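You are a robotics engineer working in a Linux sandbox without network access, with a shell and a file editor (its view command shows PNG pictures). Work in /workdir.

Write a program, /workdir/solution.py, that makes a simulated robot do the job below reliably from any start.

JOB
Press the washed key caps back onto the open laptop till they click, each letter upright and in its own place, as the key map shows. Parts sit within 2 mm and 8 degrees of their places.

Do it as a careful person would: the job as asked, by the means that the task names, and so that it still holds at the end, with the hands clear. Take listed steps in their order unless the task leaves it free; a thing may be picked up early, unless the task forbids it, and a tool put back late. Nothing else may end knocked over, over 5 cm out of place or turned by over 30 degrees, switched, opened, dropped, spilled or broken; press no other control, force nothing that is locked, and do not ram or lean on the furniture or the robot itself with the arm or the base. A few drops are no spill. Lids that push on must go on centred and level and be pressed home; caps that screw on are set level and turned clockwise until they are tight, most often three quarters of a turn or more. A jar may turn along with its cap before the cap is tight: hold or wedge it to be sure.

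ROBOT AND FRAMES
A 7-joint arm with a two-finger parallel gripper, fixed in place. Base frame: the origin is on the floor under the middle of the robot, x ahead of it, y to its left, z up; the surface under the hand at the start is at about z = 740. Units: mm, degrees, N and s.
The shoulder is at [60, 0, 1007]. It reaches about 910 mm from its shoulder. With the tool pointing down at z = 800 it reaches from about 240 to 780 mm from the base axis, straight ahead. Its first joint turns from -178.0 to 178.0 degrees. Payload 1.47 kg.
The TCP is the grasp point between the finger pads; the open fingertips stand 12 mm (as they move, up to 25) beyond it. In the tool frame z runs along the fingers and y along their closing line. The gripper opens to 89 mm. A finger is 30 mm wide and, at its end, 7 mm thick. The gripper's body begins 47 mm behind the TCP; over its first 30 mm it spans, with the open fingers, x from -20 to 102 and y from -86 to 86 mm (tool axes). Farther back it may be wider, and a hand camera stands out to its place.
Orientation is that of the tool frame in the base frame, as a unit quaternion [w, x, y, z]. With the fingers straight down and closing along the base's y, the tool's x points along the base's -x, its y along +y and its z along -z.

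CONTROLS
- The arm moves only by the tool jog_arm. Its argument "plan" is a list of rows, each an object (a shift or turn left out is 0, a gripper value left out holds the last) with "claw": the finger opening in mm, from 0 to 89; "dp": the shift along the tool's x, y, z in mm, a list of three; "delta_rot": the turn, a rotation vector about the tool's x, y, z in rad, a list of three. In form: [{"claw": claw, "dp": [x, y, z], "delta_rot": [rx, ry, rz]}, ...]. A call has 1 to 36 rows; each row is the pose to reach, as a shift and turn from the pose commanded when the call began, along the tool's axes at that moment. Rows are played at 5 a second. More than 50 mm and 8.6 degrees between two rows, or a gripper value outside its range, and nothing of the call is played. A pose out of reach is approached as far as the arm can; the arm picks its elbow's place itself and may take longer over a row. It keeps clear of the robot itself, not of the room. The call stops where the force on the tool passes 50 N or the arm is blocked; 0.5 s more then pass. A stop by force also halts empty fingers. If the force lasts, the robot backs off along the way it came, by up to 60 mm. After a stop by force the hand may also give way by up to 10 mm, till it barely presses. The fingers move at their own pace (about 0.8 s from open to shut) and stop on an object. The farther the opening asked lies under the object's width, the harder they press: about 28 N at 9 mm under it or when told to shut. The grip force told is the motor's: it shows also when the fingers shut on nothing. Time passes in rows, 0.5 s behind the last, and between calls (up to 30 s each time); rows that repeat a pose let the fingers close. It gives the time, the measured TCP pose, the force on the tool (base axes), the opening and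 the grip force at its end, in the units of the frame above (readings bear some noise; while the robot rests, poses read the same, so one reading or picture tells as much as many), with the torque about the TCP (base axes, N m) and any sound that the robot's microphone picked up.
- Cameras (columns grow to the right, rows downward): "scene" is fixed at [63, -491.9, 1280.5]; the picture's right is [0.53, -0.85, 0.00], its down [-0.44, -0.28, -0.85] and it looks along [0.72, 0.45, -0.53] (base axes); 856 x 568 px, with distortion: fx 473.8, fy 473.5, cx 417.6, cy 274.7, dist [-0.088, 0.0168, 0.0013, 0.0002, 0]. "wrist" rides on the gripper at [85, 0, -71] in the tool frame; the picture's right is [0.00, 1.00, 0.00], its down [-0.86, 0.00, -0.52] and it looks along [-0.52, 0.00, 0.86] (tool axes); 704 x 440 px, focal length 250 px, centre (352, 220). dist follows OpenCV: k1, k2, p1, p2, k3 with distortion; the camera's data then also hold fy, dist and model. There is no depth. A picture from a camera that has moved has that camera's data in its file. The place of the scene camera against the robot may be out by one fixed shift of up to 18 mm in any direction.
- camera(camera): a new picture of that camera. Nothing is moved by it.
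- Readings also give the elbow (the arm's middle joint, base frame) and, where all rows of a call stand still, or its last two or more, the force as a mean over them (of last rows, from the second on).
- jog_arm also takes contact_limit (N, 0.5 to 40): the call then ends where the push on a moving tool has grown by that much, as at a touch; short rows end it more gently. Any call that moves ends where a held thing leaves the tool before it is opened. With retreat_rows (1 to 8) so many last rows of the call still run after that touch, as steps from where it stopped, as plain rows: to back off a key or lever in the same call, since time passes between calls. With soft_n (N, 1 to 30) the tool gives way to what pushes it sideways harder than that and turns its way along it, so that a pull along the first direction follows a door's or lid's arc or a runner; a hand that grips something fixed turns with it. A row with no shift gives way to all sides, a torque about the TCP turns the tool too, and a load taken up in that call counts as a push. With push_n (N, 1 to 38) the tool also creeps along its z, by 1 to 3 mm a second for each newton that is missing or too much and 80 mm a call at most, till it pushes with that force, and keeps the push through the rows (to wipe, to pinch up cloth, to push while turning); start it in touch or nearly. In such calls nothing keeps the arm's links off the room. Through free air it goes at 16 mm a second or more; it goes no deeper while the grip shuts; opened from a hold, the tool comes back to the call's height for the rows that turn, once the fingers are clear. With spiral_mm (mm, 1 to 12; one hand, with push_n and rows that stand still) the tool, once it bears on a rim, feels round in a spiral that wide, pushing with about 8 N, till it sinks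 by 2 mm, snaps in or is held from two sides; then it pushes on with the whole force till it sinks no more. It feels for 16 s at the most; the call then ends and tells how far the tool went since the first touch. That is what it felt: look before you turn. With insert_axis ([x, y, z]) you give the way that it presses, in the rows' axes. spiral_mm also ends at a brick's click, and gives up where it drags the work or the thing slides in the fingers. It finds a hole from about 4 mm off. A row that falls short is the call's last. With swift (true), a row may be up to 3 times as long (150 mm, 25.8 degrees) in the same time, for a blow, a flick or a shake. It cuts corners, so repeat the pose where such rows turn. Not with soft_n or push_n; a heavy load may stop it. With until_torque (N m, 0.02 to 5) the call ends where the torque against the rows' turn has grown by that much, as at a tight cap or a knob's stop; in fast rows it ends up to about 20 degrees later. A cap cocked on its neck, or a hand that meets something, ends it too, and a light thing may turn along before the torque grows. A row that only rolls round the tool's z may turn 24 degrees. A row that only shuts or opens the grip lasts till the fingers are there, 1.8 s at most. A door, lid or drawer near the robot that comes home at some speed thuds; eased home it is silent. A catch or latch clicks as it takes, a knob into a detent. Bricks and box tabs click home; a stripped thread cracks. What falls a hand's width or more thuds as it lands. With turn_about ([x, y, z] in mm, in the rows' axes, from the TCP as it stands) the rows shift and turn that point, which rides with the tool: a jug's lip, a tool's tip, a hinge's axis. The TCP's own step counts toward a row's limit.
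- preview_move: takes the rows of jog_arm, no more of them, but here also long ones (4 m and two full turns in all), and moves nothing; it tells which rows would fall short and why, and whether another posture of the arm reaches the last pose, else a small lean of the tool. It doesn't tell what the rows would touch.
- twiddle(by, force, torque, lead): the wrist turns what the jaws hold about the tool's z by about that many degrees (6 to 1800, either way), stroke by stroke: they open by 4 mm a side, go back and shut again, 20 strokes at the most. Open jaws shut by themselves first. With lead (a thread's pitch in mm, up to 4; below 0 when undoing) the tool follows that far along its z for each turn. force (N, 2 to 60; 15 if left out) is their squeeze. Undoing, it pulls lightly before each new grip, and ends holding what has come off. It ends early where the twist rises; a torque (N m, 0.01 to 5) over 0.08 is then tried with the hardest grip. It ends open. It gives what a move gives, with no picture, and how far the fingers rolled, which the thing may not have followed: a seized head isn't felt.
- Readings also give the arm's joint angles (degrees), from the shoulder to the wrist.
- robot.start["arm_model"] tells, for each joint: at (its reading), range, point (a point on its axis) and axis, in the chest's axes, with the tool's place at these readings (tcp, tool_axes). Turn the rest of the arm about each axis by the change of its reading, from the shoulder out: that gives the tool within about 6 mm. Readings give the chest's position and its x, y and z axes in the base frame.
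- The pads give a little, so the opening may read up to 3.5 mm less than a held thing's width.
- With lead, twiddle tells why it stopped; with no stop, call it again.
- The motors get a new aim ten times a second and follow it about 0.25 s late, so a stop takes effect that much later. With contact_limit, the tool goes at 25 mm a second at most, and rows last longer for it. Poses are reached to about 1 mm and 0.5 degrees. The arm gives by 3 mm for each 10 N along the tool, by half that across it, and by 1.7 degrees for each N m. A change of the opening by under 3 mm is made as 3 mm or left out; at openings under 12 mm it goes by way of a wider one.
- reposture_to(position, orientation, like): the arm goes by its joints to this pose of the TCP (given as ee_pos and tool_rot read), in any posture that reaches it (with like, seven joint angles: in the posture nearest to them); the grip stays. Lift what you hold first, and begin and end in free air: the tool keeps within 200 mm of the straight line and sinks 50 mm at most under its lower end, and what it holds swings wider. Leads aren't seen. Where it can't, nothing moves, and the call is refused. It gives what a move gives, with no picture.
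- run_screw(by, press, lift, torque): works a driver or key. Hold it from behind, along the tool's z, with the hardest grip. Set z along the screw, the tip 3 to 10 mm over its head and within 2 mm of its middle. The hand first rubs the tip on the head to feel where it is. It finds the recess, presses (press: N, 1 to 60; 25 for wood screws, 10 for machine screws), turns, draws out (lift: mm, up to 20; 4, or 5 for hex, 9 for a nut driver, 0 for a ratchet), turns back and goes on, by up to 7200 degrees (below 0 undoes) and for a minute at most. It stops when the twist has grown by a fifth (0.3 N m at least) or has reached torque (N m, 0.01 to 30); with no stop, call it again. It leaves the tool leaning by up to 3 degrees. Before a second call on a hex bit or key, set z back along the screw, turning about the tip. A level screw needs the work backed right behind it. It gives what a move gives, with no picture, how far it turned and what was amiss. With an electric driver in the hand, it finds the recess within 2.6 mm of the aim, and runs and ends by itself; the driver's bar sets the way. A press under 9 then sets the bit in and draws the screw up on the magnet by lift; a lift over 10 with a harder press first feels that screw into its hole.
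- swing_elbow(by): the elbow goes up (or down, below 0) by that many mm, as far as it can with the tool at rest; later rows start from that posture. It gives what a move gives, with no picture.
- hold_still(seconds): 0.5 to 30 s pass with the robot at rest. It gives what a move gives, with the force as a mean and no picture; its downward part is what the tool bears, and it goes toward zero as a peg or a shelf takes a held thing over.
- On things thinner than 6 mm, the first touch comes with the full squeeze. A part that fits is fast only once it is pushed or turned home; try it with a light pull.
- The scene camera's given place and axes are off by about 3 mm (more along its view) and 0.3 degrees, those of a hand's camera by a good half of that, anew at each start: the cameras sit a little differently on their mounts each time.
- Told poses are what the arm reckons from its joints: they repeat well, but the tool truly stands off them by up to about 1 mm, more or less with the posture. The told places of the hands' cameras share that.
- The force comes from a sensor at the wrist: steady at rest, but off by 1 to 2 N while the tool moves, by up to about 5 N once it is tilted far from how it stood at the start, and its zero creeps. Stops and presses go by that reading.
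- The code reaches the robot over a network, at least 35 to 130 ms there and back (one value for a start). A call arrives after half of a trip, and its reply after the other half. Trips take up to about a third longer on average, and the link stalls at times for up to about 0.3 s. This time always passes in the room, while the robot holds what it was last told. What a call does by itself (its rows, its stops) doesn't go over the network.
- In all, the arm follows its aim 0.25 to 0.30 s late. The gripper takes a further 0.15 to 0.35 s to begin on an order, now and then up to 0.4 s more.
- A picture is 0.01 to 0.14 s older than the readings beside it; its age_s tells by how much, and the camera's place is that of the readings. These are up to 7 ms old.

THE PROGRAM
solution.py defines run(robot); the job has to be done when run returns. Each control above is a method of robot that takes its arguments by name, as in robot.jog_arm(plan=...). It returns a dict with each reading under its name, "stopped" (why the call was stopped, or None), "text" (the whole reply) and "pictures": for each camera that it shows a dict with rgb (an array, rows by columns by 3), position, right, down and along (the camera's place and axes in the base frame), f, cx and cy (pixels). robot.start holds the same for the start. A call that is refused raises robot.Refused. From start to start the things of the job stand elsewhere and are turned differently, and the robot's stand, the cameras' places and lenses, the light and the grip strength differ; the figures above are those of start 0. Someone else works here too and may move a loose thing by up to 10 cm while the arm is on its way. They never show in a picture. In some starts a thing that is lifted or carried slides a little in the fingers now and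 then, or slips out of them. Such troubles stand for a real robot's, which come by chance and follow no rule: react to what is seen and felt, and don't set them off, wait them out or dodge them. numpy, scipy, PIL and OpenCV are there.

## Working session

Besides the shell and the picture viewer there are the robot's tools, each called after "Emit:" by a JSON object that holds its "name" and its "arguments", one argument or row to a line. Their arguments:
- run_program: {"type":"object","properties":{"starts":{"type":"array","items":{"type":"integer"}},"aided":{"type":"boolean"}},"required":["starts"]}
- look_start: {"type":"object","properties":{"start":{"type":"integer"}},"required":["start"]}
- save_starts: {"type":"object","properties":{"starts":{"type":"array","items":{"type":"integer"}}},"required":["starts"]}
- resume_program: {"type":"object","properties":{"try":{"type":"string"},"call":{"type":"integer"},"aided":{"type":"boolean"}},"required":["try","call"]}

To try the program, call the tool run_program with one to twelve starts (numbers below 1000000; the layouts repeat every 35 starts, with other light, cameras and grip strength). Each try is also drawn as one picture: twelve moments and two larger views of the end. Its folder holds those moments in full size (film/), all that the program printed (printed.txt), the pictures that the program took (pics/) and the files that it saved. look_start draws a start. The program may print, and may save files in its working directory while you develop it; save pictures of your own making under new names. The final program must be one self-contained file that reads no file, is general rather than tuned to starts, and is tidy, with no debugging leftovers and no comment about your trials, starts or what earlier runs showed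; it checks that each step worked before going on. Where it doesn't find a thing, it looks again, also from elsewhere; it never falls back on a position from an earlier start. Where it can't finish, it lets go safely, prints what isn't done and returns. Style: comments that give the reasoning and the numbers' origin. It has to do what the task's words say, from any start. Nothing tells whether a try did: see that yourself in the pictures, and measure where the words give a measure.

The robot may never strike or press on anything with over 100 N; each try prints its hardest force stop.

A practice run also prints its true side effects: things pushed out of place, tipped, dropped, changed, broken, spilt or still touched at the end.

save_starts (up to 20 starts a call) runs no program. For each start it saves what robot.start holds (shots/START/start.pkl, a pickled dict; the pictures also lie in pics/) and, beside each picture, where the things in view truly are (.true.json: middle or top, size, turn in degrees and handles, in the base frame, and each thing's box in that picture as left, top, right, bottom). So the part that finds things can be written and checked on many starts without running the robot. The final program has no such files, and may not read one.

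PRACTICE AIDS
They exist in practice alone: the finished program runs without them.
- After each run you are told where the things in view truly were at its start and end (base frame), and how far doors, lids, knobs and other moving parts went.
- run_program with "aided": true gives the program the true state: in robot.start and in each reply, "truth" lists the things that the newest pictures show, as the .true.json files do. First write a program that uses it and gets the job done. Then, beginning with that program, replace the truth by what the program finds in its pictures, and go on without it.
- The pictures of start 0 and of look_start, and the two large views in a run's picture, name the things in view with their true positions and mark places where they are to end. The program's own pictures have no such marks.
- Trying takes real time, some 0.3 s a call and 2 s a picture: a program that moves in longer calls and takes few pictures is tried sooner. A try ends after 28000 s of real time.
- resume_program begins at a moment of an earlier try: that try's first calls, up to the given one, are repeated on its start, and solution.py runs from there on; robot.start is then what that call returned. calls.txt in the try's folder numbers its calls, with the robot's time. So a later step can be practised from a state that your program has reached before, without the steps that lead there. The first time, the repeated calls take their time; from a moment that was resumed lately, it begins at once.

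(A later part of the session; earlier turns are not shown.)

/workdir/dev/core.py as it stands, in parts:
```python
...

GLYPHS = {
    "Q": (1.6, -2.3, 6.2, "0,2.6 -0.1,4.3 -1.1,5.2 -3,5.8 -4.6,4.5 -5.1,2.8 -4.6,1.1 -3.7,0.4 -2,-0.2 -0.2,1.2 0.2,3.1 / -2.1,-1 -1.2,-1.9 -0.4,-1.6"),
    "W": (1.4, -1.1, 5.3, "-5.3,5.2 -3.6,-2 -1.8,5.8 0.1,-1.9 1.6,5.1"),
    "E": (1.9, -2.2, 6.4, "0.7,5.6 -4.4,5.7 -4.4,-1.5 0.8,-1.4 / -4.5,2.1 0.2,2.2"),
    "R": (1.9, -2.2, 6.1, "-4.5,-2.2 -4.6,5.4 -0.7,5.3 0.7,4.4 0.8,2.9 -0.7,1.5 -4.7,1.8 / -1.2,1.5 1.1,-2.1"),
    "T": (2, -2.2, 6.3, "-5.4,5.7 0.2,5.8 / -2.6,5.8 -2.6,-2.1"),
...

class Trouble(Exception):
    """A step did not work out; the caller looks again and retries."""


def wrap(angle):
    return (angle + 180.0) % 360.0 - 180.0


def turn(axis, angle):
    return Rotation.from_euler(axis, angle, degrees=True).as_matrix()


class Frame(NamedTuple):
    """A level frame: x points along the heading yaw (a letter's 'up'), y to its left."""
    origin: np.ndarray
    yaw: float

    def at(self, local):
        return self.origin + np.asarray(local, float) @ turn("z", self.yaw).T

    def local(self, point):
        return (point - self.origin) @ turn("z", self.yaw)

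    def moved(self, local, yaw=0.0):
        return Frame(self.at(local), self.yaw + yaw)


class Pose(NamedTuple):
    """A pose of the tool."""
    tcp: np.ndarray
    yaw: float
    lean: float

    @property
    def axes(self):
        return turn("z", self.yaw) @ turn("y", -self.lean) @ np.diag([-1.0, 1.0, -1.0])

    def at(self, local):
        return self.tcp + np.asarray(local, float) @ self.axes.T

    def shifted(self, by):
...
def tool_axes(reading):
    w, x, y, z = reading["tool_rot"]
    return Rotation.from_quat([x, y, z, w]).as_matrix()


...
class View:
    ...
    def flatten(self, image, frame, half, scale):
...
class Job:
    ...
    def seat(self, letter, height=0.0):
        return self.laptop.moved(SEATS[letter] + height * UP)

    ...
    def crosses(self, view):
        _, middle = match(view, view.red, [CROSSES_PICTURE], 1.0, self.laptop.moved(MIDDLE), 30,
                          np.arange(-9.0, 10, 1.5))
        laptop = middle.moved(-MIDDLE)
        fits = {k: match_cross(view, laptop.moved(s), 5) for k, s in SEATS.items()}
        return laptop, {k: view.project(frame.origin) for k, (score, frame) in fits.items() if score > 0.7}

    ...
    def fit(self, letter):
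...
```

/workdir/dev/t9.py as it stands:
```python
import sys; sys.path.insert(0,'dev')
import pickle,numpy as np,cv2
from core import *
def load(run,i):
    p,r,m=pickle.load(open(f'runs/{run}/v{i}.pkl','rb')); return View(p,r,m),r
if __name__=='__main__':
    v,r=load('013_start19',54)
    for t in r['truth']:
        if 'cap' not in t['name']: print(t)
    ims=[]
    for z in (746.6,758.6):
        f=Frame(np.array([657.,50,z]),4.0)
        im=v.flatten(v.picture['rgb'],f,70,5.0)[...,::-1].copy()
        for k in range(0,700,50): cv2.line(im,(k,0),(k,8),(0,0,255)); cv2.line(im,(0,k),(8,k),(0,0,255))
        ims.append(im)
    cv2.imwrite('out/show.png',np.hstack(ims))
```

View /workdir/runs/017_start9/film.png

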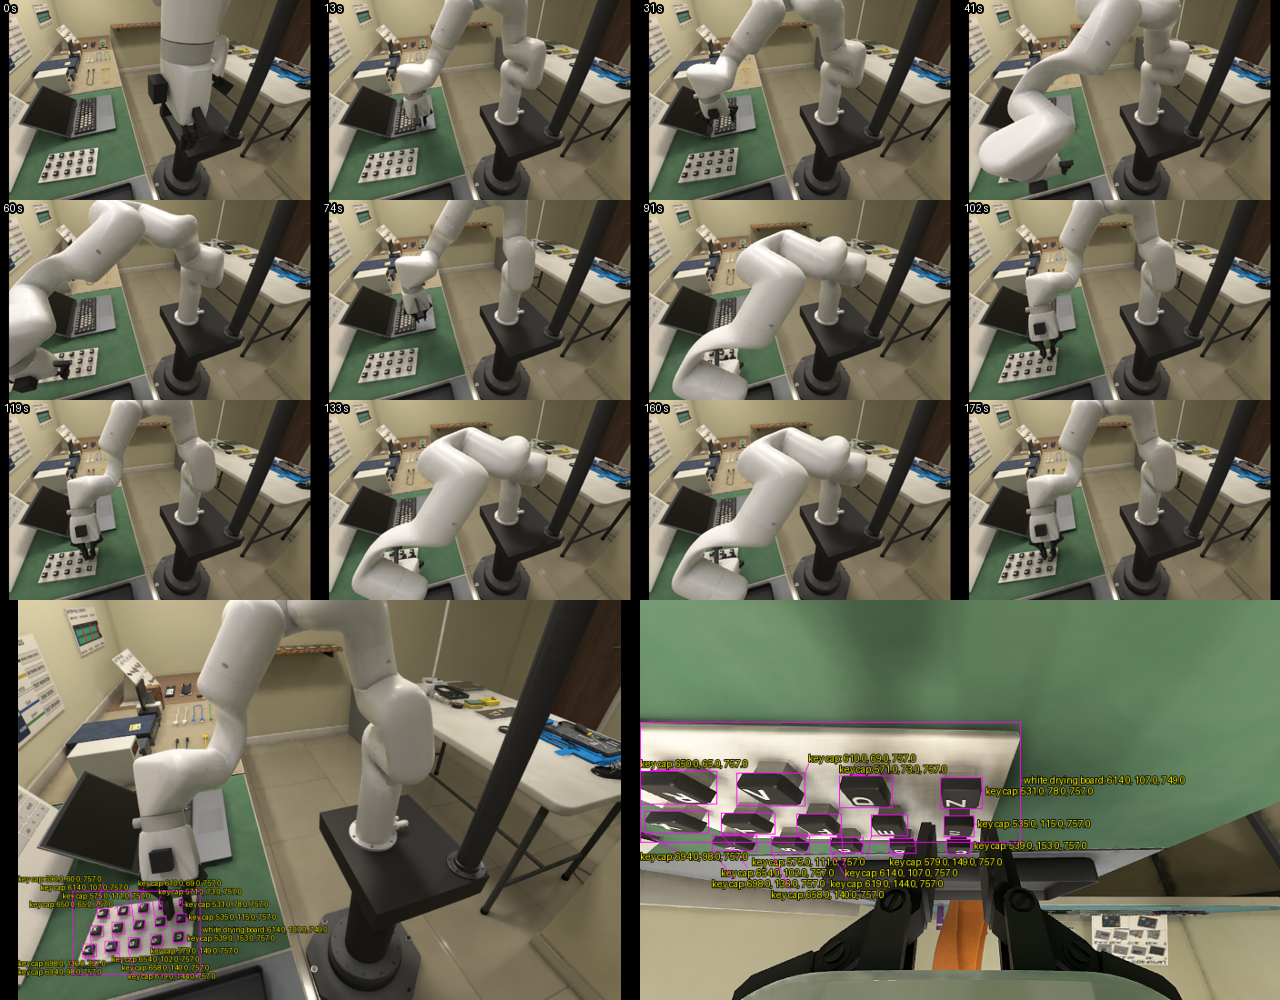

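```bash
cd /workdir; ls runs/017_start9/film; python3 - <<'EOF'
import json,glob
seen={}
for s in range(35):
    for f in glob.glob(f'shots/{s}/pics/*.true.json'):
        d=json.load(open(f)); d=d if isinstance(d,list) else d.get('things',d)
        for t in d:
            if 'cap' not in t['name']: seen.setdefault(t['name'],{})[s]=(t.get('centre'),t.get('size'),t.get('yaw'))
for k,v in seen.items(): print(k,len(v),list(v.items())[:4])
import numpy as np
for s in range(35):
    try: print(s,seen['open laptop'][s][0][:2],seen['white drying board'][s][0][:2],seen['white drying board'][s][2],seen['kit tray'].get(s,[[0,0]])[0][:2],end=' | ')
    except KeyError: pass
EOF
```

```text
00_0s.png
01_13s.png
02_31s.png
03_41s.png
04_60s.png
05_74s.png
06_91s.png
07_102s.png
08_119s.png
09_133s.png
10_160s.png
11_175s.png
kit tray 8 [(0, ([605.0, 260.0, 757.0], [222.0, 310.0, 34.0], -90.0)), (4, ([555.0, 310.0, 757.0], [222.0, 310.0, 34.0], -90.0)), (9, ([555.0, 360.0, 757.0], [222.0, 310.0, 34.0], -90.0)), (13, ([555.0, 210.0, 757.0], [222.0, 310.0, 34.0], -90.0))]
white drying board 16 [(1, ([623.0, -27.0, 749.0], [120.0, 204.0, 18.0], -96.0)), (2, ([562.0, 53.0, 749.0], [120.0, 204.0, 18.0], -76.0)), (3, ([521.0, -8.0, 749.0], [120.0, 204.0, 18.0], -92.0)), (5, ([524.0, 65.0, 749.0], [120.0, 204.0, 18.0], -82.0))]
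open laptop 6 [(8, ([701.0, -275.0, 814.0], [304.0, 360.0, 149.0], -90.0)), (11, ([651.0, -225.0, 814.0], [304.0, 360.0, 149.0], -90.0)), (12, ([751.0, -275.0, 814.0], [304.0, 360.0, 149.0], -90.0)), (19, ([651.0, -175.0, 814.0], [304.0, 360.0, 149.0], -90.0))]
```

```bash
cd /workdir; python3 - <<'EOF'
import cv2,numpy as np,pickle,sys
sys.path.insert(0,'dev')
from core import *
ims=[]
best=[]
for s in range(35):
    st=pickle.load(open(f'shots/{s}/start.pkl','rb')); p=st['pictures']['scene']
    A=tool_axes(st); t=np.array(st['ee_pos']); d=t-p['position']; 
    R=np.column_stack([p[k] for k in('right','down','along')]); c=(t+A@[0,0,-80]-p['position'])@R
    u=p['f']*c[0]/c[2]+p['cx']; v=p['f']*c[1]/c[2]+p['cy']
    if 60<u<800 and 60<v<500: best.append((np.linalg.norm(d)/max(abs(d@A[:,1])/np.linalg.norm(d),.1)**3,s,u,v))
for _,s,u,v in sorted(best)[:3]:
    st=pickle.load(open(f'shots/{s}/start.pkl','rb')); p=st['pictures']['scene']; A=tool_axes(st); t=np.array(st['ee_pos'])
    R=np.column_stack([p[k] for k in('right','down','along')])
    K=np.array([[p['f'],0,p['cx']],[0,p.get('fy',p['f']),p['cy']],[0,0,1]])
    im=cv2.resize(p['rgb'][...,::-1],None,fx=3,fy=3,interpolation=cv2.INTER_CUBIC)
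    for x in (-75,-50,-25,0,50,100):
        for z in (12,-47,-77,-100,-125,-150,-200):
            c=((t+A@[x,0,z])-p['position'])@R
            q=cv2.projectPoints(c[None],np.zeros(3),np.zeros(3),K,np.array(p.get('dist',[0]*5),float))[0].ravel()*3
            cv2.circle(im,tuple(int(a) for a in q),2,(0,0,255),-1)
    im=cv2.copyMakeBorder(im,400,400,400,400,0)
    ims.append(im[int(v*3):int(v*3)+800,int(u*3)+150:int(u*3)+650]); print(s)
cv2.imwrite('out/show.png',np.hstack(ims))
EOF
```

```text
7
14
20
```

View /workdir/out/show.png

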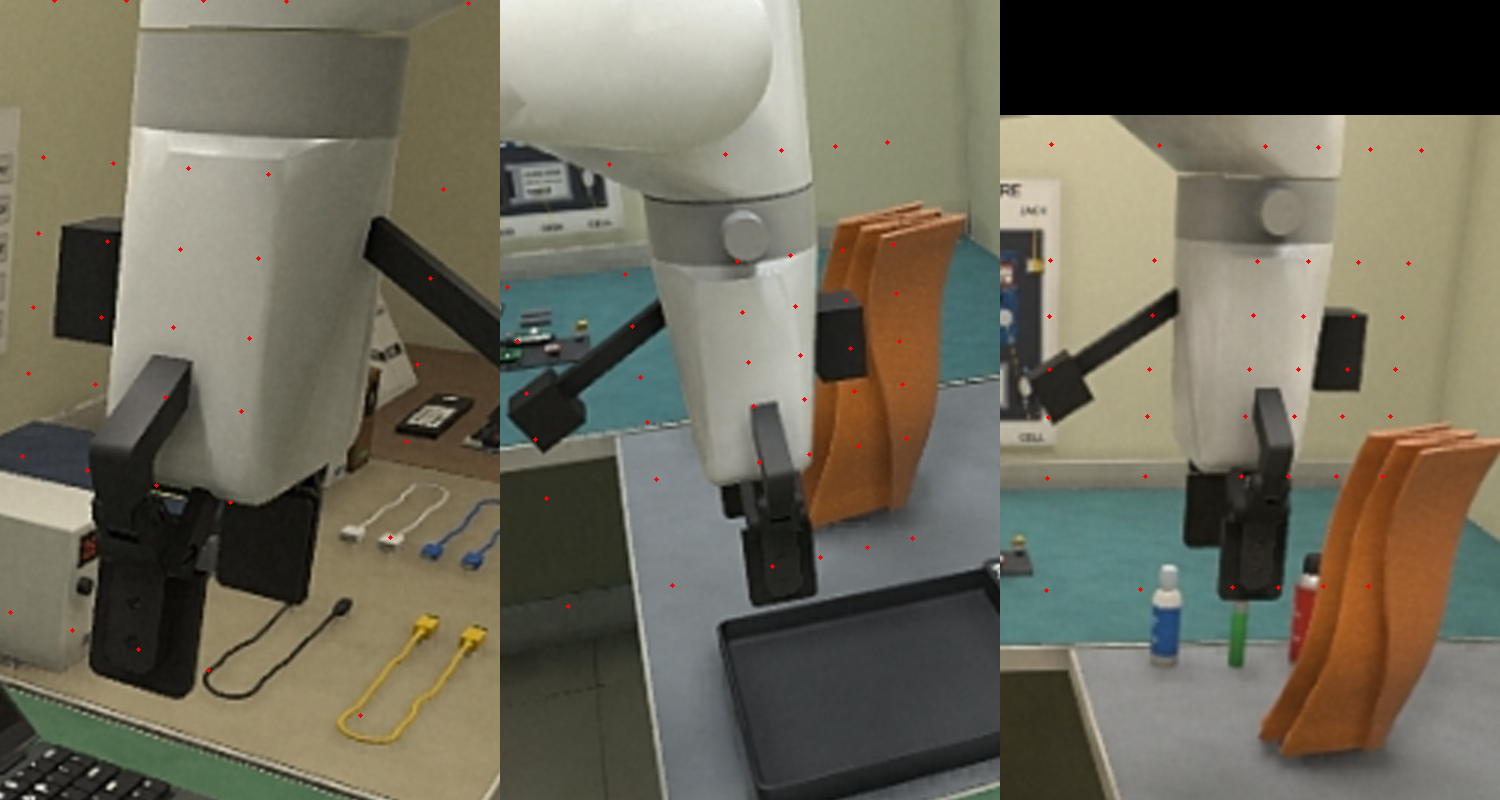

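```bash
cd /workdir; cat > dev/t11.py <<'EOF'
import sys; sys.path.insert(0,'dev')
from t9 import *
v,r=load('013_start19',1)
L=Frame(np.array([631.68,-74.97,761.5]),0.045)
ims=[]
for i,z in ((3,2.0),(65,-6.7)):
    v,r=load('013_start19',i)
    f=L.moved([-50,-50,z])
    im=v.flatten(v.picture['rgb'],f,130,2.7)[...,::-1].copy()
    px=lambda x,y:(int(351-(y+50)*2.7),int(351-(x+50)*2.7))
    cv2.rectangle(im,px(30,40),px(-68,-240),(0,0,255),1); cv2.rectangle(im,px(45,52),px(-161,-252),(0,255,255),1)
    cv2.circle(im,px(-112,10),4,(255,0,0),-1)
    ims.append(im)
cv2.imwrite('out/show.png',np.hstack(ims))
EOF
python3 dev/t11.py; cat runs/01[23]_start*/log.txt | grep ^marks | awk '{print $2}' | sort -n | uniq -c | head -5
```

```text
     10 4
     16 5
     21 6
     19 7
     41 8
```

View /workdir/out/show.png

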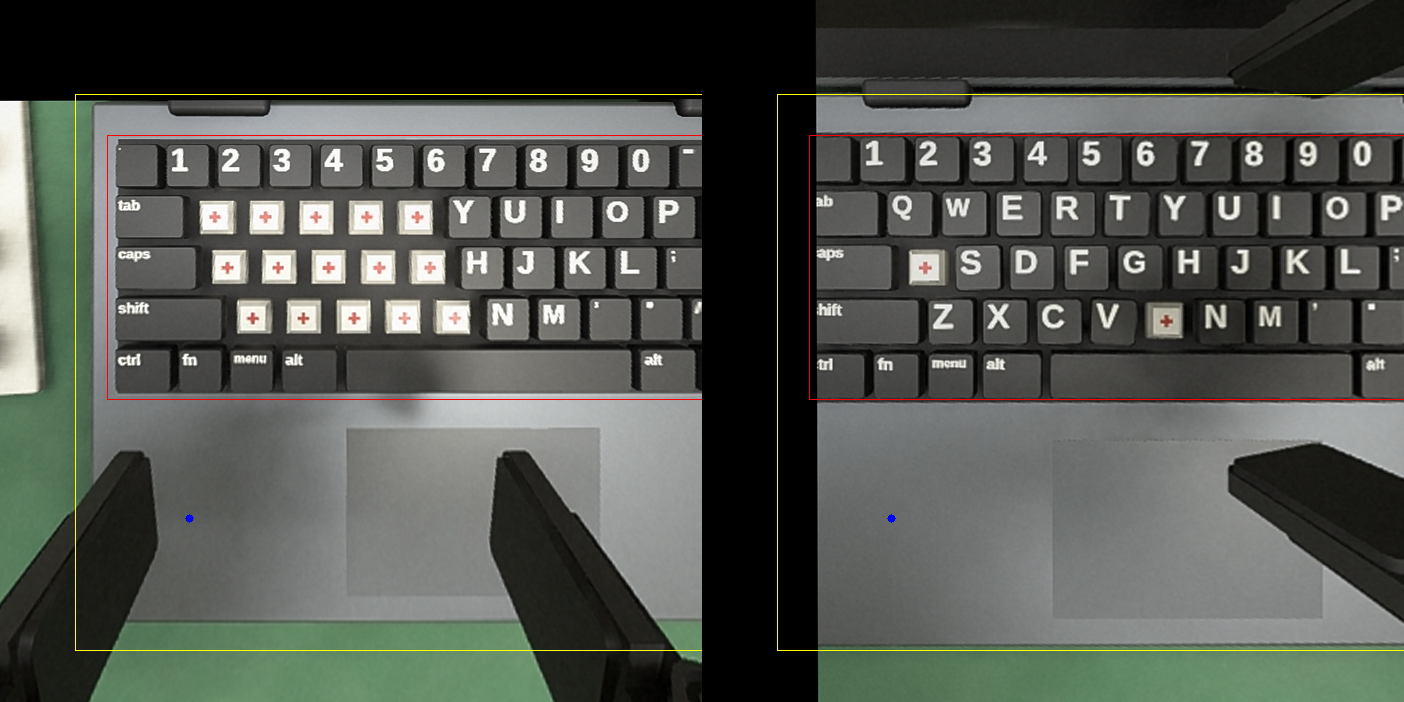

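```bash
cd /workdir; python3 - <<'EOF'
old=open('dev/core.py').read()
glyphs=old[old.index('GLYPHS = {'):old.index('class Trouble')].rstrip()+'\n'
head='''"""Press the washed key caps back onto the laptop.

The hand camera finds the bare seats and the drying board; one touch on the palm rest gives the
height. Each cap is read, lifted off its peg, turned upright, laid on its seat and pressed till
it clicks. A cap that gets lost on the way is searched for, set on the palm rest, turned over if
it lies face down, and fitted from there. Units are mm, degrees and N.
"""
import itertools
import math
from typing import NamedTuple

import cv2
import numpy as np
from scipy.ndimage import maximum_filter
from scipy.optimize import least_squares
from scipy.spatial.transform import Rotation

UP = np.array([0.0, 0.0, 1.0])
DBG = lambda *a: print(*a, file=open("log.txt", "a"))  # DBG

# The laptop's frame has its origin on the red cross of Q's seat, x toward the screen and y to
# the left. Heights are counted from the plane of the crosses. Lengths were measured in pictures
# of the hand camera, heights by touch.
PITCH = 19.0
# The key map shows the usual rows, staggered by a quarter and by three quarters of a key.
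SEATS = {letter: np.array([-PITCH * row, -PITCH * (column + stagger), 0.0])
         for row, (letters, stagger) in enumerate((("QWERT", 0), ("ASDFG", 0.25), ("ZXCVB", 0.75)))
         for column, letter in enumerate(letters)}
# From left to right: coming from the board, a cap then never passes over another bare seat.
LETTERS = sorted(SEATS, key=lambda letter: -SEATS[letter][1])
MIDDLE = SEATS["D"]
KEY_TOP = 2.0           # a cap that has clicked, and the other keys
LOOSE_TOP = 3.2         # a cap that only lies on its seat
DECK, MAT = -6.7, -20.6
DECK_BLOCK = (-57.5, -100.0, DECK), (102.5, 152.0)      # middle of the top, half sizes
KEYS_BLOCK = (-19.0, -100.0, KEY_TOP), (46.5, 137.0)
HINGE, SCREEN_SLOPE, SCREEN_TOP = 45.0, 0.88, 132.0
PALM_SPOTS = [(-110.0, 10.0, DECK), (-115.0, -25.0, DECK)]      # free deck left of the touch pad
TABLE = 740.0           # in the base frame, from the robot's description; a first guess only

# The drying board's frame has its origin on top of the middle peg and x along the long side.
PEG_TOP, PEG_HEIGHT, HALF_PEG = -3.1, 12.0, 6.0
HALF_BOARD = (102.0, 60.0)
ROW_GAP, COLUMN_GAP = 40.0, 38.0
PEGS = [np.array([ROW_GAP * row, COLUMN_GAP * column, 0.0]) for row in range(-2, 3) for column in (-1, 0, 1)]

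# A cap is a hollow box; hung on a peg, it stands out by the thickness of its top.
CAP, CAP_HEIGHT, CAP_OVER_PEG = 16.0, 6.0, 2.0

# The hand. TIP is how far the fingertips stand beyond the TCP at about a cap's width.
TIP, HALF_FINGER, FINGER_THICKNESS = 24.5, 15.0, 7.3
GRIP_DEPTH = 5.0        # most of a cap's side, yet its rim shows under the fingers
WIDE, OPEN, LET_GO = 89.0, 24.0, 22.0
PINCH = 12.0            # 4 mm under a cap's width squeezes with about 20 N
CARRY = 11.0            # fingertips with a cap: low, so that a cap that slips falls only a little
TRAVEL = 24.0           # fingertips otherwise: above even a cap that stands on edge on the keys
# Link lengths from arm_model. The forearm's roll axis lies FOREARM_KINK off the line from the
# elbow to the wrist.
UPPER_ARM, FOREARM, WRIST_OFFSET, FLANGE = 297.7, 351.2, 76.0, 247.0
FOREARM_KINK = math.radians(12.7)

# The legends, traced from pictures of the caps: stroke width, lowest and highest ink, and the
# strokes' centre lines as right,up from the middle of the cap. A legend sits in the upper left
# of its cap, which tells S, X and Z from their upside-down selves.
'''
body='''

class Trouble(Exception):
    """A step did not work out; the job goes on from a fresh look."""


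# ---------------------------------------------------------------------------------- geometry

def wrap(angle):
    return (angle + 180.0) % 360.0 - 180.0


def turn(yaw):
    c, s = math.cos(math.radians(yaw)), math.sin(math.radians(yaw))
    return np.array([[c, -s, 0.0], [s, c, 0.0], [0.0, 0.0, 1.0]])


def box(x, y, half_x, half_y):
    return (abs(x) < half_x) & (abs(y) < half_y)


def level_distance(a, b):
    return math.hypot(*(a - b)[:2])


class Frame(NamedTuple):
    """A level frame: x points along the heading yaw (a letter's 'up'), y to its left."""
    origin: np.ndarray
    yaw: float

    def at(self, local):
        return self.origin + np.asarray(local, float) @ turn(self.yaw).T

    def local(self, points):
        return (points - self.origin) @ turn(self.yaw)

    def moved(self, local, yaw=0.0):
        return Frame(self.at(local), self.yaw + yaw)


class Block(NamedTuple):
    """Something box-shaped: the frame of its top and its half sizes."""
    top: Frame
    half: tuple

    def covers(self, points, margin=0.0):
        local = self.top.local(points)
        return box(local[..., 0], local[..., 1], self.half[0] + margin, self.half[1] + margin)


def height_under(points, blocks, margin=0.0):
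    """Top of the highest block over or under each point, the blocks grown by margin."""
    return np.max([np.where(block.covers(points, margin), block.top.origin[2], -np.inf)
                   for block in blocks], axis=0)


class Pose(NamedTuple):
    """A pose of the tool: pointing down, turned by yaw, leaning about the closing line.

    The yaw is not wrapped, so it also tells how the last joint is wound. A positive lean lowers
    the camera."""
    tcp: np.ndarray
    yaw: float
    lean: float

    @property
    def axes(self):
        c, s = math.cos(math.radians(self.lean)), math.sin(math.radians(self.lean))
        return turn(self.yaw) @ np.array([[-c, 0.0, s], [0.0, 1.0, 0.0], [-s, 0.0, -c]])

    def at(self, local):
        return self.tcp + np.asarray(local, float) @ self.axes.T

    def shifted(self, by):
        return self._replace(tcp=self.tcp + by)

    def toward(self, other, share):
        return Pose(*(a + (b - a) * share for a, b in zip(self, other)))

    def differs(self, other):
        return (np.linalg.norm(self.tcp - other.tcp)
                + abs(self.yaw - other.yaw) + abs(self.lean - other.lean)) > 0.5

    @property
    def low_edge(self):
        return self.at(low_edge_for(self.lean))

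    def with_edge_at(self, height):
        return self.shifted((height - self.low_edge[2]) * UP)


def low_edge_for(lean):
    """The lowest part of the fingertips, in the tool frame."""
    return np.array([HALF_FINGER * np.sign(lean), 0.0, TIP])


def pose_for(local, point, yaw, lean):
    """The pose that brings a point of the tool frame to a point of the base frame."""
    return Pose(point - Pose(np.zeros(3), yaw, lean).at(local), yaw, lean)


def windings(pose):
    """The same pose with the last joint wound in each way that the arm might offer."""
    return [pose._replace(yaw=wrap(pose.yaw) + full) for full in (-720, -360, 0, 360)]


def finger_points(opening):
    """Points on the outline of the lowest 30 mm of both fingers, all along their way shut."""
    outline = [(x, TIP) for x in np.linspace(-HALF_FINGER, HALF_FINGER, 13)]
    outline += [(side * HALF_FINGER, TIP - back) for side in (-1, 1) for back in np.arange(2.5, 31, 2.5)]
    across = np.linspace(CAP / 2, opening / 2 + FINGER_THICKNESS, int(opening / 4))
    return np.array([(x, side * y, z) for x, z in outline for y in across for side in (-1, 1)])


def tool_axes(reading):
    w, x, y, z = reading["tool_rot"]
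    return Rotation.from_quat([x, y, z, w]).as_matrix()


# ---------------------------------------------------------------------------------- pictures

class View:
    """A picture of the hand camera and where it was taken from.

    mount is the camera's place in the tool frame and a small turn that corrects its told axes."""

    def __init__(self, picture, reading, mount):
        self.tcp, self.tool = np.array(reading["ee_pos"], float), tool_axes(reading)
        self.told_axes = np.column_stack([picture[name] for name in ("right", "down", "along")])
        # The told centre counts from the picture's corner, array indices from a pixel's middle.
        self.lens = np.array([[picture["f"], 0, picture["cx"] - 0.5],
                              [0, picture["f"], picture["cy"] - 0.5], [0, 0, 1]])
        rgb = picture["rgb"].astype(np.float32)
        self.grey = rgb.mean(2)
        self.red = rgb[..., 0] - rgb[..., 1]            # the crosses; the mat is far below zero
        self.white = rgb.min(2)                         # the board
        self.light = 2 * rgb.max(2) - rgb.min(2)        # ink, board and mat alike, against a cap
        self.remount(mount)

    def remount(self, mount):
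        self.position = self.tcp + self.tool @ mount[:3]
        self.matrix = self.lens @ (self.told_axes @ Rotation.from_rotvec(mount[3:]).as_matrix()).T

    def project(self, points):
        p = (points - self.position) @ self.matrix.T
        return p[..., :2] / p[..., 2:]

    def along_ray(self, points, height):
        """Where the lines of sight through points pass a height."""
        rays = points - self.position
        return self.position + rays * (height - self.position[2]) / rays[..., 2:]

    def sees(self, points):
        """Which points are in the picture and not behind the wide open hand."""
        pixels = self.project(points)
        inside = ((pixels > 2) & (pixels < np.array(self.grey.shape[::-1]) - 3)).all(-1)
        x, y, z = ((points - self.position) @ self.tool).T
        # Slopes of the lines of sight that graze the fingertips, the pads and the hand's body.
        return inside & ((-x < 0.78 * z) | ((abs(y) < -0.38 * x) & (-x < 2.3 * z)))

    def flatten(self, image, frame, half, scale):
        """The level square round frame as seen from above, x up, at scale px/mm."""
        size = int(round(2 * half * scale))
        edge = (size - 1) / 2 / scale
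        corner = frame.at([edge, edge, 0])
        forward, left, _ = turn(frame.yaw).T
        warp = self.matrix @ np.column_stack([-left / scale, -forward / scale, corner - self.position])
        return cv2.warpPerspective(image, warp, (size, size), flags=cv2.INTER_CUBIC | cv2.WARP_INVERSE_MAP)


def plane_grid(half, scale):
    """x and y of each pixel of a flattened picture."""
    size = int(round(2 * half * scale))
    ticks = ((size - 1) / 2 - np.arange(size)) / scale
    return np.meshgrid(ticks, ticks, indexing="ij")


def plane_points(frame, half, scale):
    x, y = plane_grid(half, scale)
    return frame.at(np.dstack([x, y, np.zeros_like(x)]))


def draw(shape, half, scale, blur):
    """Template of shape(x, y): drawn finely, blurred by blur mm, sampled at scale px/mm."""
    fine = shape(*plane_grid(half, 4 * scale)).astype(np.float32)
    fine = cv2.GaussianBlur(fine, (0, 0), 4 * scale * blur, borderType=cv2.BORDER_REPLICATE)
    return cv2.resize(fine, None, fx=0.25, fy=0.25, interpolation=cv2.INTER_AREA)


def glyph_shape(letter):
    width, bottom, top, strokes = GLYPHS[letter]

    def shape(x, y):
        at = -y + 1j * x
        ink = np.zeros(x.shape, bool)
        for stroke in strokes.split("/"):
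            points = [complex(*map(float, pair.split(","))) for pair in stroke.split()]
            for a, b in zip(points, points[1:]):
                ink |= abs(at - a - np.clip(((at - a) / (b - a)).real, 0, 1) * (b - a)) < width / 2
        return ink & (x > bottom) & (x < top)
    return shape


def cross_shape(x, y):
    return box(x, y, 2.4, 0.6) | box(x, y, 0.6, 2.4)


def on_each_seat(shape):
    return lambda x, y: sum(shape(x - dx, y - dy) for dx, dy, _ in (s - MIDDLE for s in SEATS.values()))


def keyboard_shape(x, y):
    """White seats in a black band of keys, with the grey deck before and behind it."""
    return on_each_seat(lambda x, y: box(x, y, 6.5, 6.5))(x, y) + 0.4 * (abs(x) > 49)


def board_shape(x, y):
    return box(x, y, *HALF_BOARD)


FINE, COARSE = 3.0, 0.4     # px/mm for single keys, and for finding large things
# Three blurs, since cameras and distances differ in sharpness.
LETTER_PICTURES = {letter: [draw(glyph_shape(letter), 7, FINE, blur) for blur in (0.4, 0.7, 1.0)]
                   for letter in LETTERS}
LETTER_BANK = np.array([((t - t.mean()) / t.std()).ravel() for k in LETTERS for t in LETTER_PICTURES[k]])
GLYPH_MIDDLE = np.array([2.1, 2.2, 0.0])
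CROSS_PICTURE = draw(cross_shape, 4, FINE, 0.5)
CROSSES_PICTURE = draw(on_each_seat(cross_shape), 56, 1.0, 1.2)
KEYBOARD_PICTURE = draw(keyboard_shape, 75, COARSE, 2.0)
# Cut down to a rim of 15 mm round the board, which keeps the laptop out of it.
BOARD_PICTURES = {scale: draw(board_shape, 115, scale, 1 / scale)[:, int(40 * scale):-int(40 * scale)]
                  for scale in (COARSE, 1.0)}
# A legend correlates by over 0.92 with its own drawing, other legends and white corners by less.
SURE = 0.92


def vertex(values, i):
    """Offset of a sampled peak from its highest sample i."""
    if not 0 < i < len(values) - 1:
        return 0.0
    a, b, c = values[i - 1:i + 2]
    return 0.5 * (a - c) / min(a - 2 * b + c, -1e-9)


def correlate(flat, template):
    """Normalised correlation; a floor of 2 grey levels keeps blank areas from scoring."""
    even = np.full(template.shape, 1 / template.size, np.float32)
    flat = flat - flat.mean()
    mean, square = (cv2.matchTemplate(f, even, cv2.TM_CCORR) for f in (flat, flat * flat))
    unit = (template - template.mean()) / template.std() / template.size
    return cv2.matchTemplate(flat, unit, cv2.TM_CCORR) / np.sqrt(np.maximum(square - mean * mean, 0) + 4)


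def match(view, image, templates, scale, guess, reach, turns=(0.0,)):
    """Best (correlation, frame) of the templates within reach mm of guess, at the given turns."""
    found = []
    for angle in turns:
        frame = guess._replace(yaw=guess.yaw + angle)
        flat = view.flatten(image, frame, len(templates[0]) / scale / 2 + reach, scale)
        scores = max((correlate(flat, t) for t in templates), key=np.max)
        row, column = np.unravel_index(scores.argmax(), scores.shape)
        peak = np.array([row + vertex(scores[:, column], row), column + vertex(scores[row], column)])
        x, y = ((np.array(scores.shape) - 1) / 2 - peak) / scale
        found.append((float(scores.max()), frame.moved([x, y, 0])))
    scores = [score for score, _ in found]
    best = int(np.argmax(scores))
    between = vertex(scores, best) * (turns[1] - turns[0]) if len(turns) > 2 else 0.0
    return scores[best], found[best][1].moved([0, 0, 0], between)


def match_letter(view, letter, guess, reach, turns=(0.0,)):
    return match(view, view.light, LETTER_PICTURES[letter], FINE, guess, reach, turns)


def match_cross(view, guess, reach):
    return match(view, view.red, [CROSS_PICTURE], FINE, guess, reach)


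def glyph_spots(view, centre, half):
    """Places that look like a light mark, narrower than 11 mm, on a dark ground."""
    frame = Frame(centre, 0.0)
    flat = view.flatten(view.light, frame, half, 1.0)
    ground = cv2.morphologyEx(flat, cv2.MORPH_OPEN, cv2.getStructuringElement(cv2.MORPH_ELLIPSE, (11, 11)))
    ink = cv2.GaussianBlur((flat - ground) / (np.maximum(ground, 0) + 40), (0, 0), 2.5)
    return plane_points(frame, half, 1.0)[(ink == maximum_filter(ink, 9)) & (ink > 0.15)]


def read_cap(view, spot):
    """(correlation, letter, frame) of the cap whose legend lies at spot.

    All letters are tried at all turns in one product; the best three are then fitted closely."""
    frames = [Frame(spot, yaw).moved(-GLYPH_MIDDLE) for yaw in np.arange(0.0, 360.0, 10.0)]
    rough = []
    for frame in frames:
        flat = view.flatten(view.light, frame, 9, FINE)
        windows = np.lib.stride_tricks.sliding_window_view(flat, LETTER_PICTURES["Q"][0].shape)[::2, ::2]
        windows = windows.reshape(-1, LETTER_BANK.shape[1])
        scores = windows @ LETTER_BANK.T / (windows.std(1, keepdims=True) + 1e-3)
        rough.append(scores.max(0).reshape(len(LETTERS), -1).max(1))
    fits = []
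    for i in np.argsort(-np.max(rough, 0))[:3]:
        score, frame = match_letter(view, LETTERS[i], frames[np.argmax(rough, 0)[i]], 3, np.arange(-9.0, 10, 3))
        fits.append((score, LETTERS[i], frame))
    return max(fits, key=lambda fit: fit[0])


def dark_outlines(view, centre, half, darkness):
    """Rectangles round the cap-sized dark patches, on the plane through centre.

    darkness(points) is the share of its surroundings' brightness below which a point counts as
    dark. The green mat is told by its colour, as its shadows are as dark as a cap."""
    frame, scale = Frame(centre, 0.0), 2.0
    grey, red = (view.flatten(image, frame, half, scale) for image in (view.grey, view.red))
    grey[red < -0.2 * (grey + 10)] = 255.0
    points = plane_points(frame, half, scale)
    around = cv2.morphologyEx(grey, cv2.MORPH_CLOSE, np.ones((61, 61)))
    dark = (grey < darkness(points) * around).astype(np.uint8)
    for step, size in ((cv2.MORPH_CLOSE, 5), (cv2.MORPH_OPEN, 7)):      # fill legends, drop thin shadows
        dark = cv2.morphologyEx(dark, step, cv2.getStructuringElement(cv2.MORPH_ELLIPSE, (size, size)))
    for contour in cv2.findContours(dark, cv2.RETR_EXTERNAL, cv2.CHAIN_APPROX_SIMPLE)[0]:
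        outline = points[contour[:, 0, 1], contour[:, 0, 0]]
        middle, size, yaw = cv2.minAreaRect(outline[:, :2].astype(np.float32))
        if min(size) > 4 and 12 < max(size) < 30 and view.sees(outline).all():
            yield Frame(np.r_[middle, centre[2]], yaw), np.array(size) + 1 / scale


def triangulate(views, points):
    """The point nearest to the rays from the views through the points, and how far they miss it."""
    rays = [(p - v.position) / np.linalg.norm(p - v.position) for v, p in zip(views, points)]
    across = [np.eye(3) - np.outer(r, r) for r in rays]
    point = np.linalg.solve(sum(across), sum(a @ v.position for a, v in zip(across, views)))
    return point, max(np.linalg.norm(a @ (point - v.position)) for a, v in zip(across, views))


# --------------------------------------------------------------------------------------- arm

class Arm:
    """The robot, moved by absolute poses. pose is the one commanded last."""

    def __init__(self, robot):
        self.robot = robot
        self.reading = start = robot.start
        self.shoulder = (np.array(start["chest position"])
                         + np.array(start["arm_model"]["point"][0]) @ np.array(start["chest axes"]))
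        camera = (start["pictures"]["wrist"]["position"] - np.array(start["ee_pos"])) @ tool_axes(start)
        self.mount = np.r_[camera, np.zeros(3)]
        self.clicks = 0
        self.adopt_reading()

    def adopt_reading(self):
        """Take the measured pose as the commanded one, as the robot does after a stop."""
        self.axes, tcp = tool_axes(self.reading), np.array(self.reading["ee_pos"], float)
        yaw = math.degrees(math.atan2(-self.axes[0, 1], self.axes[1, 1]))
        joints = self.reading["joint angles"]
        wound = self.bearing(tcp) - 180 - joints[6]
        self.pose = Pose(tcp, wound + wrap(yaw - wound), math.degrees(math.asin(-self.axes[2, 0])))

    @property
    def measured(self):
        return self.pose._replace(tcp=np.array(self.reading["ee_pos"], float))

    @property
    def width(self):
        return self.reading["width"]

    def bearing(self, point):
        x, y, _ = point - self.shoulder
        return math.degrees(math.atan2(y, x))

    def posture(self, pose):
        """What a pose asks of the arm with its elbow up: the share of its full stretch, the bend
        of its wrist and the roll of its last joint."""
        axes = pose.axes
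        wrist = flange = pose.at([0, 0, -FLANGE]) - self.shoulder
        for _ in range(3):      # the wrist's offset follows the forearm's direction, so iterate
            reach = np.linalg.norm(wrist)
            cosine = (reach ** 2 + FOREARM ** 2 - UPPER_ARM ** 2) / (2 * reach * FOREARM)
            slope = math.asin(wrist[2] / reach) - math.acos(min(1.0, cosine)) - FOREARM_KINK
            forearm = np.r_[math.cos(slope) * wrist[:2] / np.hypot(*wrist[:2]), math.sin(slope)] @ axes
            wrist = flange - WRIST_OFFSET * axes[:, :2] @ forearm[:2] / np.hypot(*forearm[:2])
        wound = self.bearing(pose.tcp) - 180 - pose.yaw
        roll = wound + wrap(math.degrees(math.atan2(-forearm[1], forearm[0])) - wound)
        return np.linalg.norm(wrist) / (UPPER_ARM + FOREARM), math.degrees(math.acos(forearm[2])), roll

    def can_reach(self, pose):
        """Short of full stretch, of a straight wrist (where it flips) and of the roll's end,
        which a swing of the elbow puts off a little."""
        stretch, bend, roll = self.posture(pose)
        return stretch < 0.982 and bend > 17 and abs(roll) < 195

    def effort(self, begin, pose):
        """Degrees to turn, plus a price for coming near the limits of can_reach."""
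        stretch, bend, roll = self.posture(pose)
        return (abs(pose.yaw - begin.yaw) + 4 * max(0.0, abs(roll) - 150) + 10 * max(0.0, 28 - bend)
                + 8000 * max(0.0, stretch - 0.955))

    def steps(self, route, step, angle):
        poses, last = [], self.pose
        for goal in route:
            count = max(1, math.ceil(np.linalg.norm(goal.tcp - last.tcp) / step),
                        math.ceil(math.hypot(goal.yaw - last.yaw, goal.lean - last.lean) / angle))
            poses += [last.toward(goal, (i + 1) / count) for i in range(count)]
            last = goal
        return poses

    def rows(self, poses):
        """Rows of a plan; the rotation vectors run on past half a turn instead of wrapping."""
        rows, last = [], np.zeros(3)
        for pose in poses:
            vector = Rotation.from_matrix(self.axes.T @ pose.axes).as_rotvec()
            full_turn = 2 * math.pi * vector / max(np.linalg.norm(vector), 1e-9)
            last = min((vector + n * full_turn for n in (0, -1, 1)), key=lambda v: np.linalg.norm(v - last))
            rows.append({"dp": ((pose.tcp - self.pose.tcp) @ self.axes).tolist(), "delta_rot": last.tolist()})
        return rows

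    def can_follow(self, route):
        try:
            text = self.robot.preview_move(plan=self.rows(self.steps(route, 1000.0, 60.0)))["text"]
        except self.robot.Refused as refusal:  # DBG
            DBG("PREVIEW refused", refusal); return False  # DBG
        except self.robot.Refused:
            return False
        if "fall short" in text: DBG("PREVIEW", text[:200], [(p.tcp.round(), round(p.yaw), p.lean) for p in [self.pose] + list(route)], self.reading["joint angles"])  # DBG
        return "fall short" not in text

    def note(self, reading):
        self.reading = reading
        self.clicks += any(word in str(reading.get("heard", "")) for word in ("snap", "click"))

    def move(self, *route, step=45.0, claw=None, linger=0, touch=None):
        """Go through the poses, step mm and 8 degrees to a row; linger rows repeat the last.

        With touch (N), tells whether something was touched on the way."""
        poses = self.steps(route, step, 8.0)
        poses += poses[-1:] * linger
        for first in range(0, len(poses), 36):
            part, begin = poses[first:first + 36], self.pose
            plan = [row | ({} if claw is None else {"claw": claw}) for row in self.rows(part)]
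            self.note(self.robot.jog_arm(plan=plan, **({"contact_limit": touch} if touch else {})))
            stopped = self.reading["stopped"]
            if stopped and touch and "as was asked" in stopped:
                way = part[-1].tcp - begin.tcp
                self.pose = begin.toward(part[-1], (self.measured.tcp - begin.tcp) @ way / (way @ way))
                self.axes = self.pose.axes
                return True
            if stopped or "out of reach" in self.reading["text"]:
                self.adopt_reading()
                raise Trouble((stopped or "a pose was out of reach").split(";")[0])
            self.pose, self.axes = part[-1], part[-1].axes
        return False

    def rise(self, by, step=6.0):
        self.move(self.pose.shifted(by * UP), step=step)

    def sink(self, by, touch, step=1.0):
        return self.move(self.pose.shifted(-by * UP), step=step, touch=touch, linger=1)

    def aim(self, goal, tolerance=0.5):
        """Go to a goal nearby, then take out what the arm misses it by."""
        self.move(goal.shifted(self.pose.tcp - self.measured.tcp), step=4.0, linger=1)
        for _ in range(2):
            miss = goal.tcp - self.measured.tcp
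            if np.linalg.norm(miss) < tolerance:
                break
            self.move(self.pose.shifted(miss), linger=1)

    def grip(self, opening):
        self.move(self.pose, claw=opening, linger=2)

    def raise_elbow(self):
        """The elbow drifts sideways as the tool turns; posture() reckons with it up."""
        if abs(self.reading["joint angles"][2]) > 35:
            self.note(self.robot.swing_elbow(by=250))

    def look(self):
        """A picture taken at rest, so that its age does not matter."""
        self.note(self.robot.hold_still(seconds=0.5))
        shot = self.robot.camera(camera="wrist")
        self.n = getattr(self, "n", 0) + 1; DBG("look", self.n, round(self.reading["clock"])); __import__("pickle").dump((shot["pictures"]["wrist"], {k: v for k, v in self.reading.items() if k != "pictures"} | {"truth": shot.get("truth")}, self.mount.copy()), open(f"v{self.n}.pkl", "wb"))  # DBG
        return View(shot["pictures"]["wrist"], self.reading, self.mount)
'''
open('dev/part1.py','w').write(head+glyphs+body)
EOF
python3 -c "
import sys; sys.path.insert(0,'dev'); import part1; print(part1.BOARD_PICTURES[1.0].shape, part1.BOARD_PICTURES[0.4].shape, part1.LETTERS)"
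```

```text
(230, 150) (92, 60) ['Q', 'A', 'Z', 'W', 'S', 'X', 'E', 'D', 'C', 'R', 'F', 'V', 'T', 'G', 'B']
```

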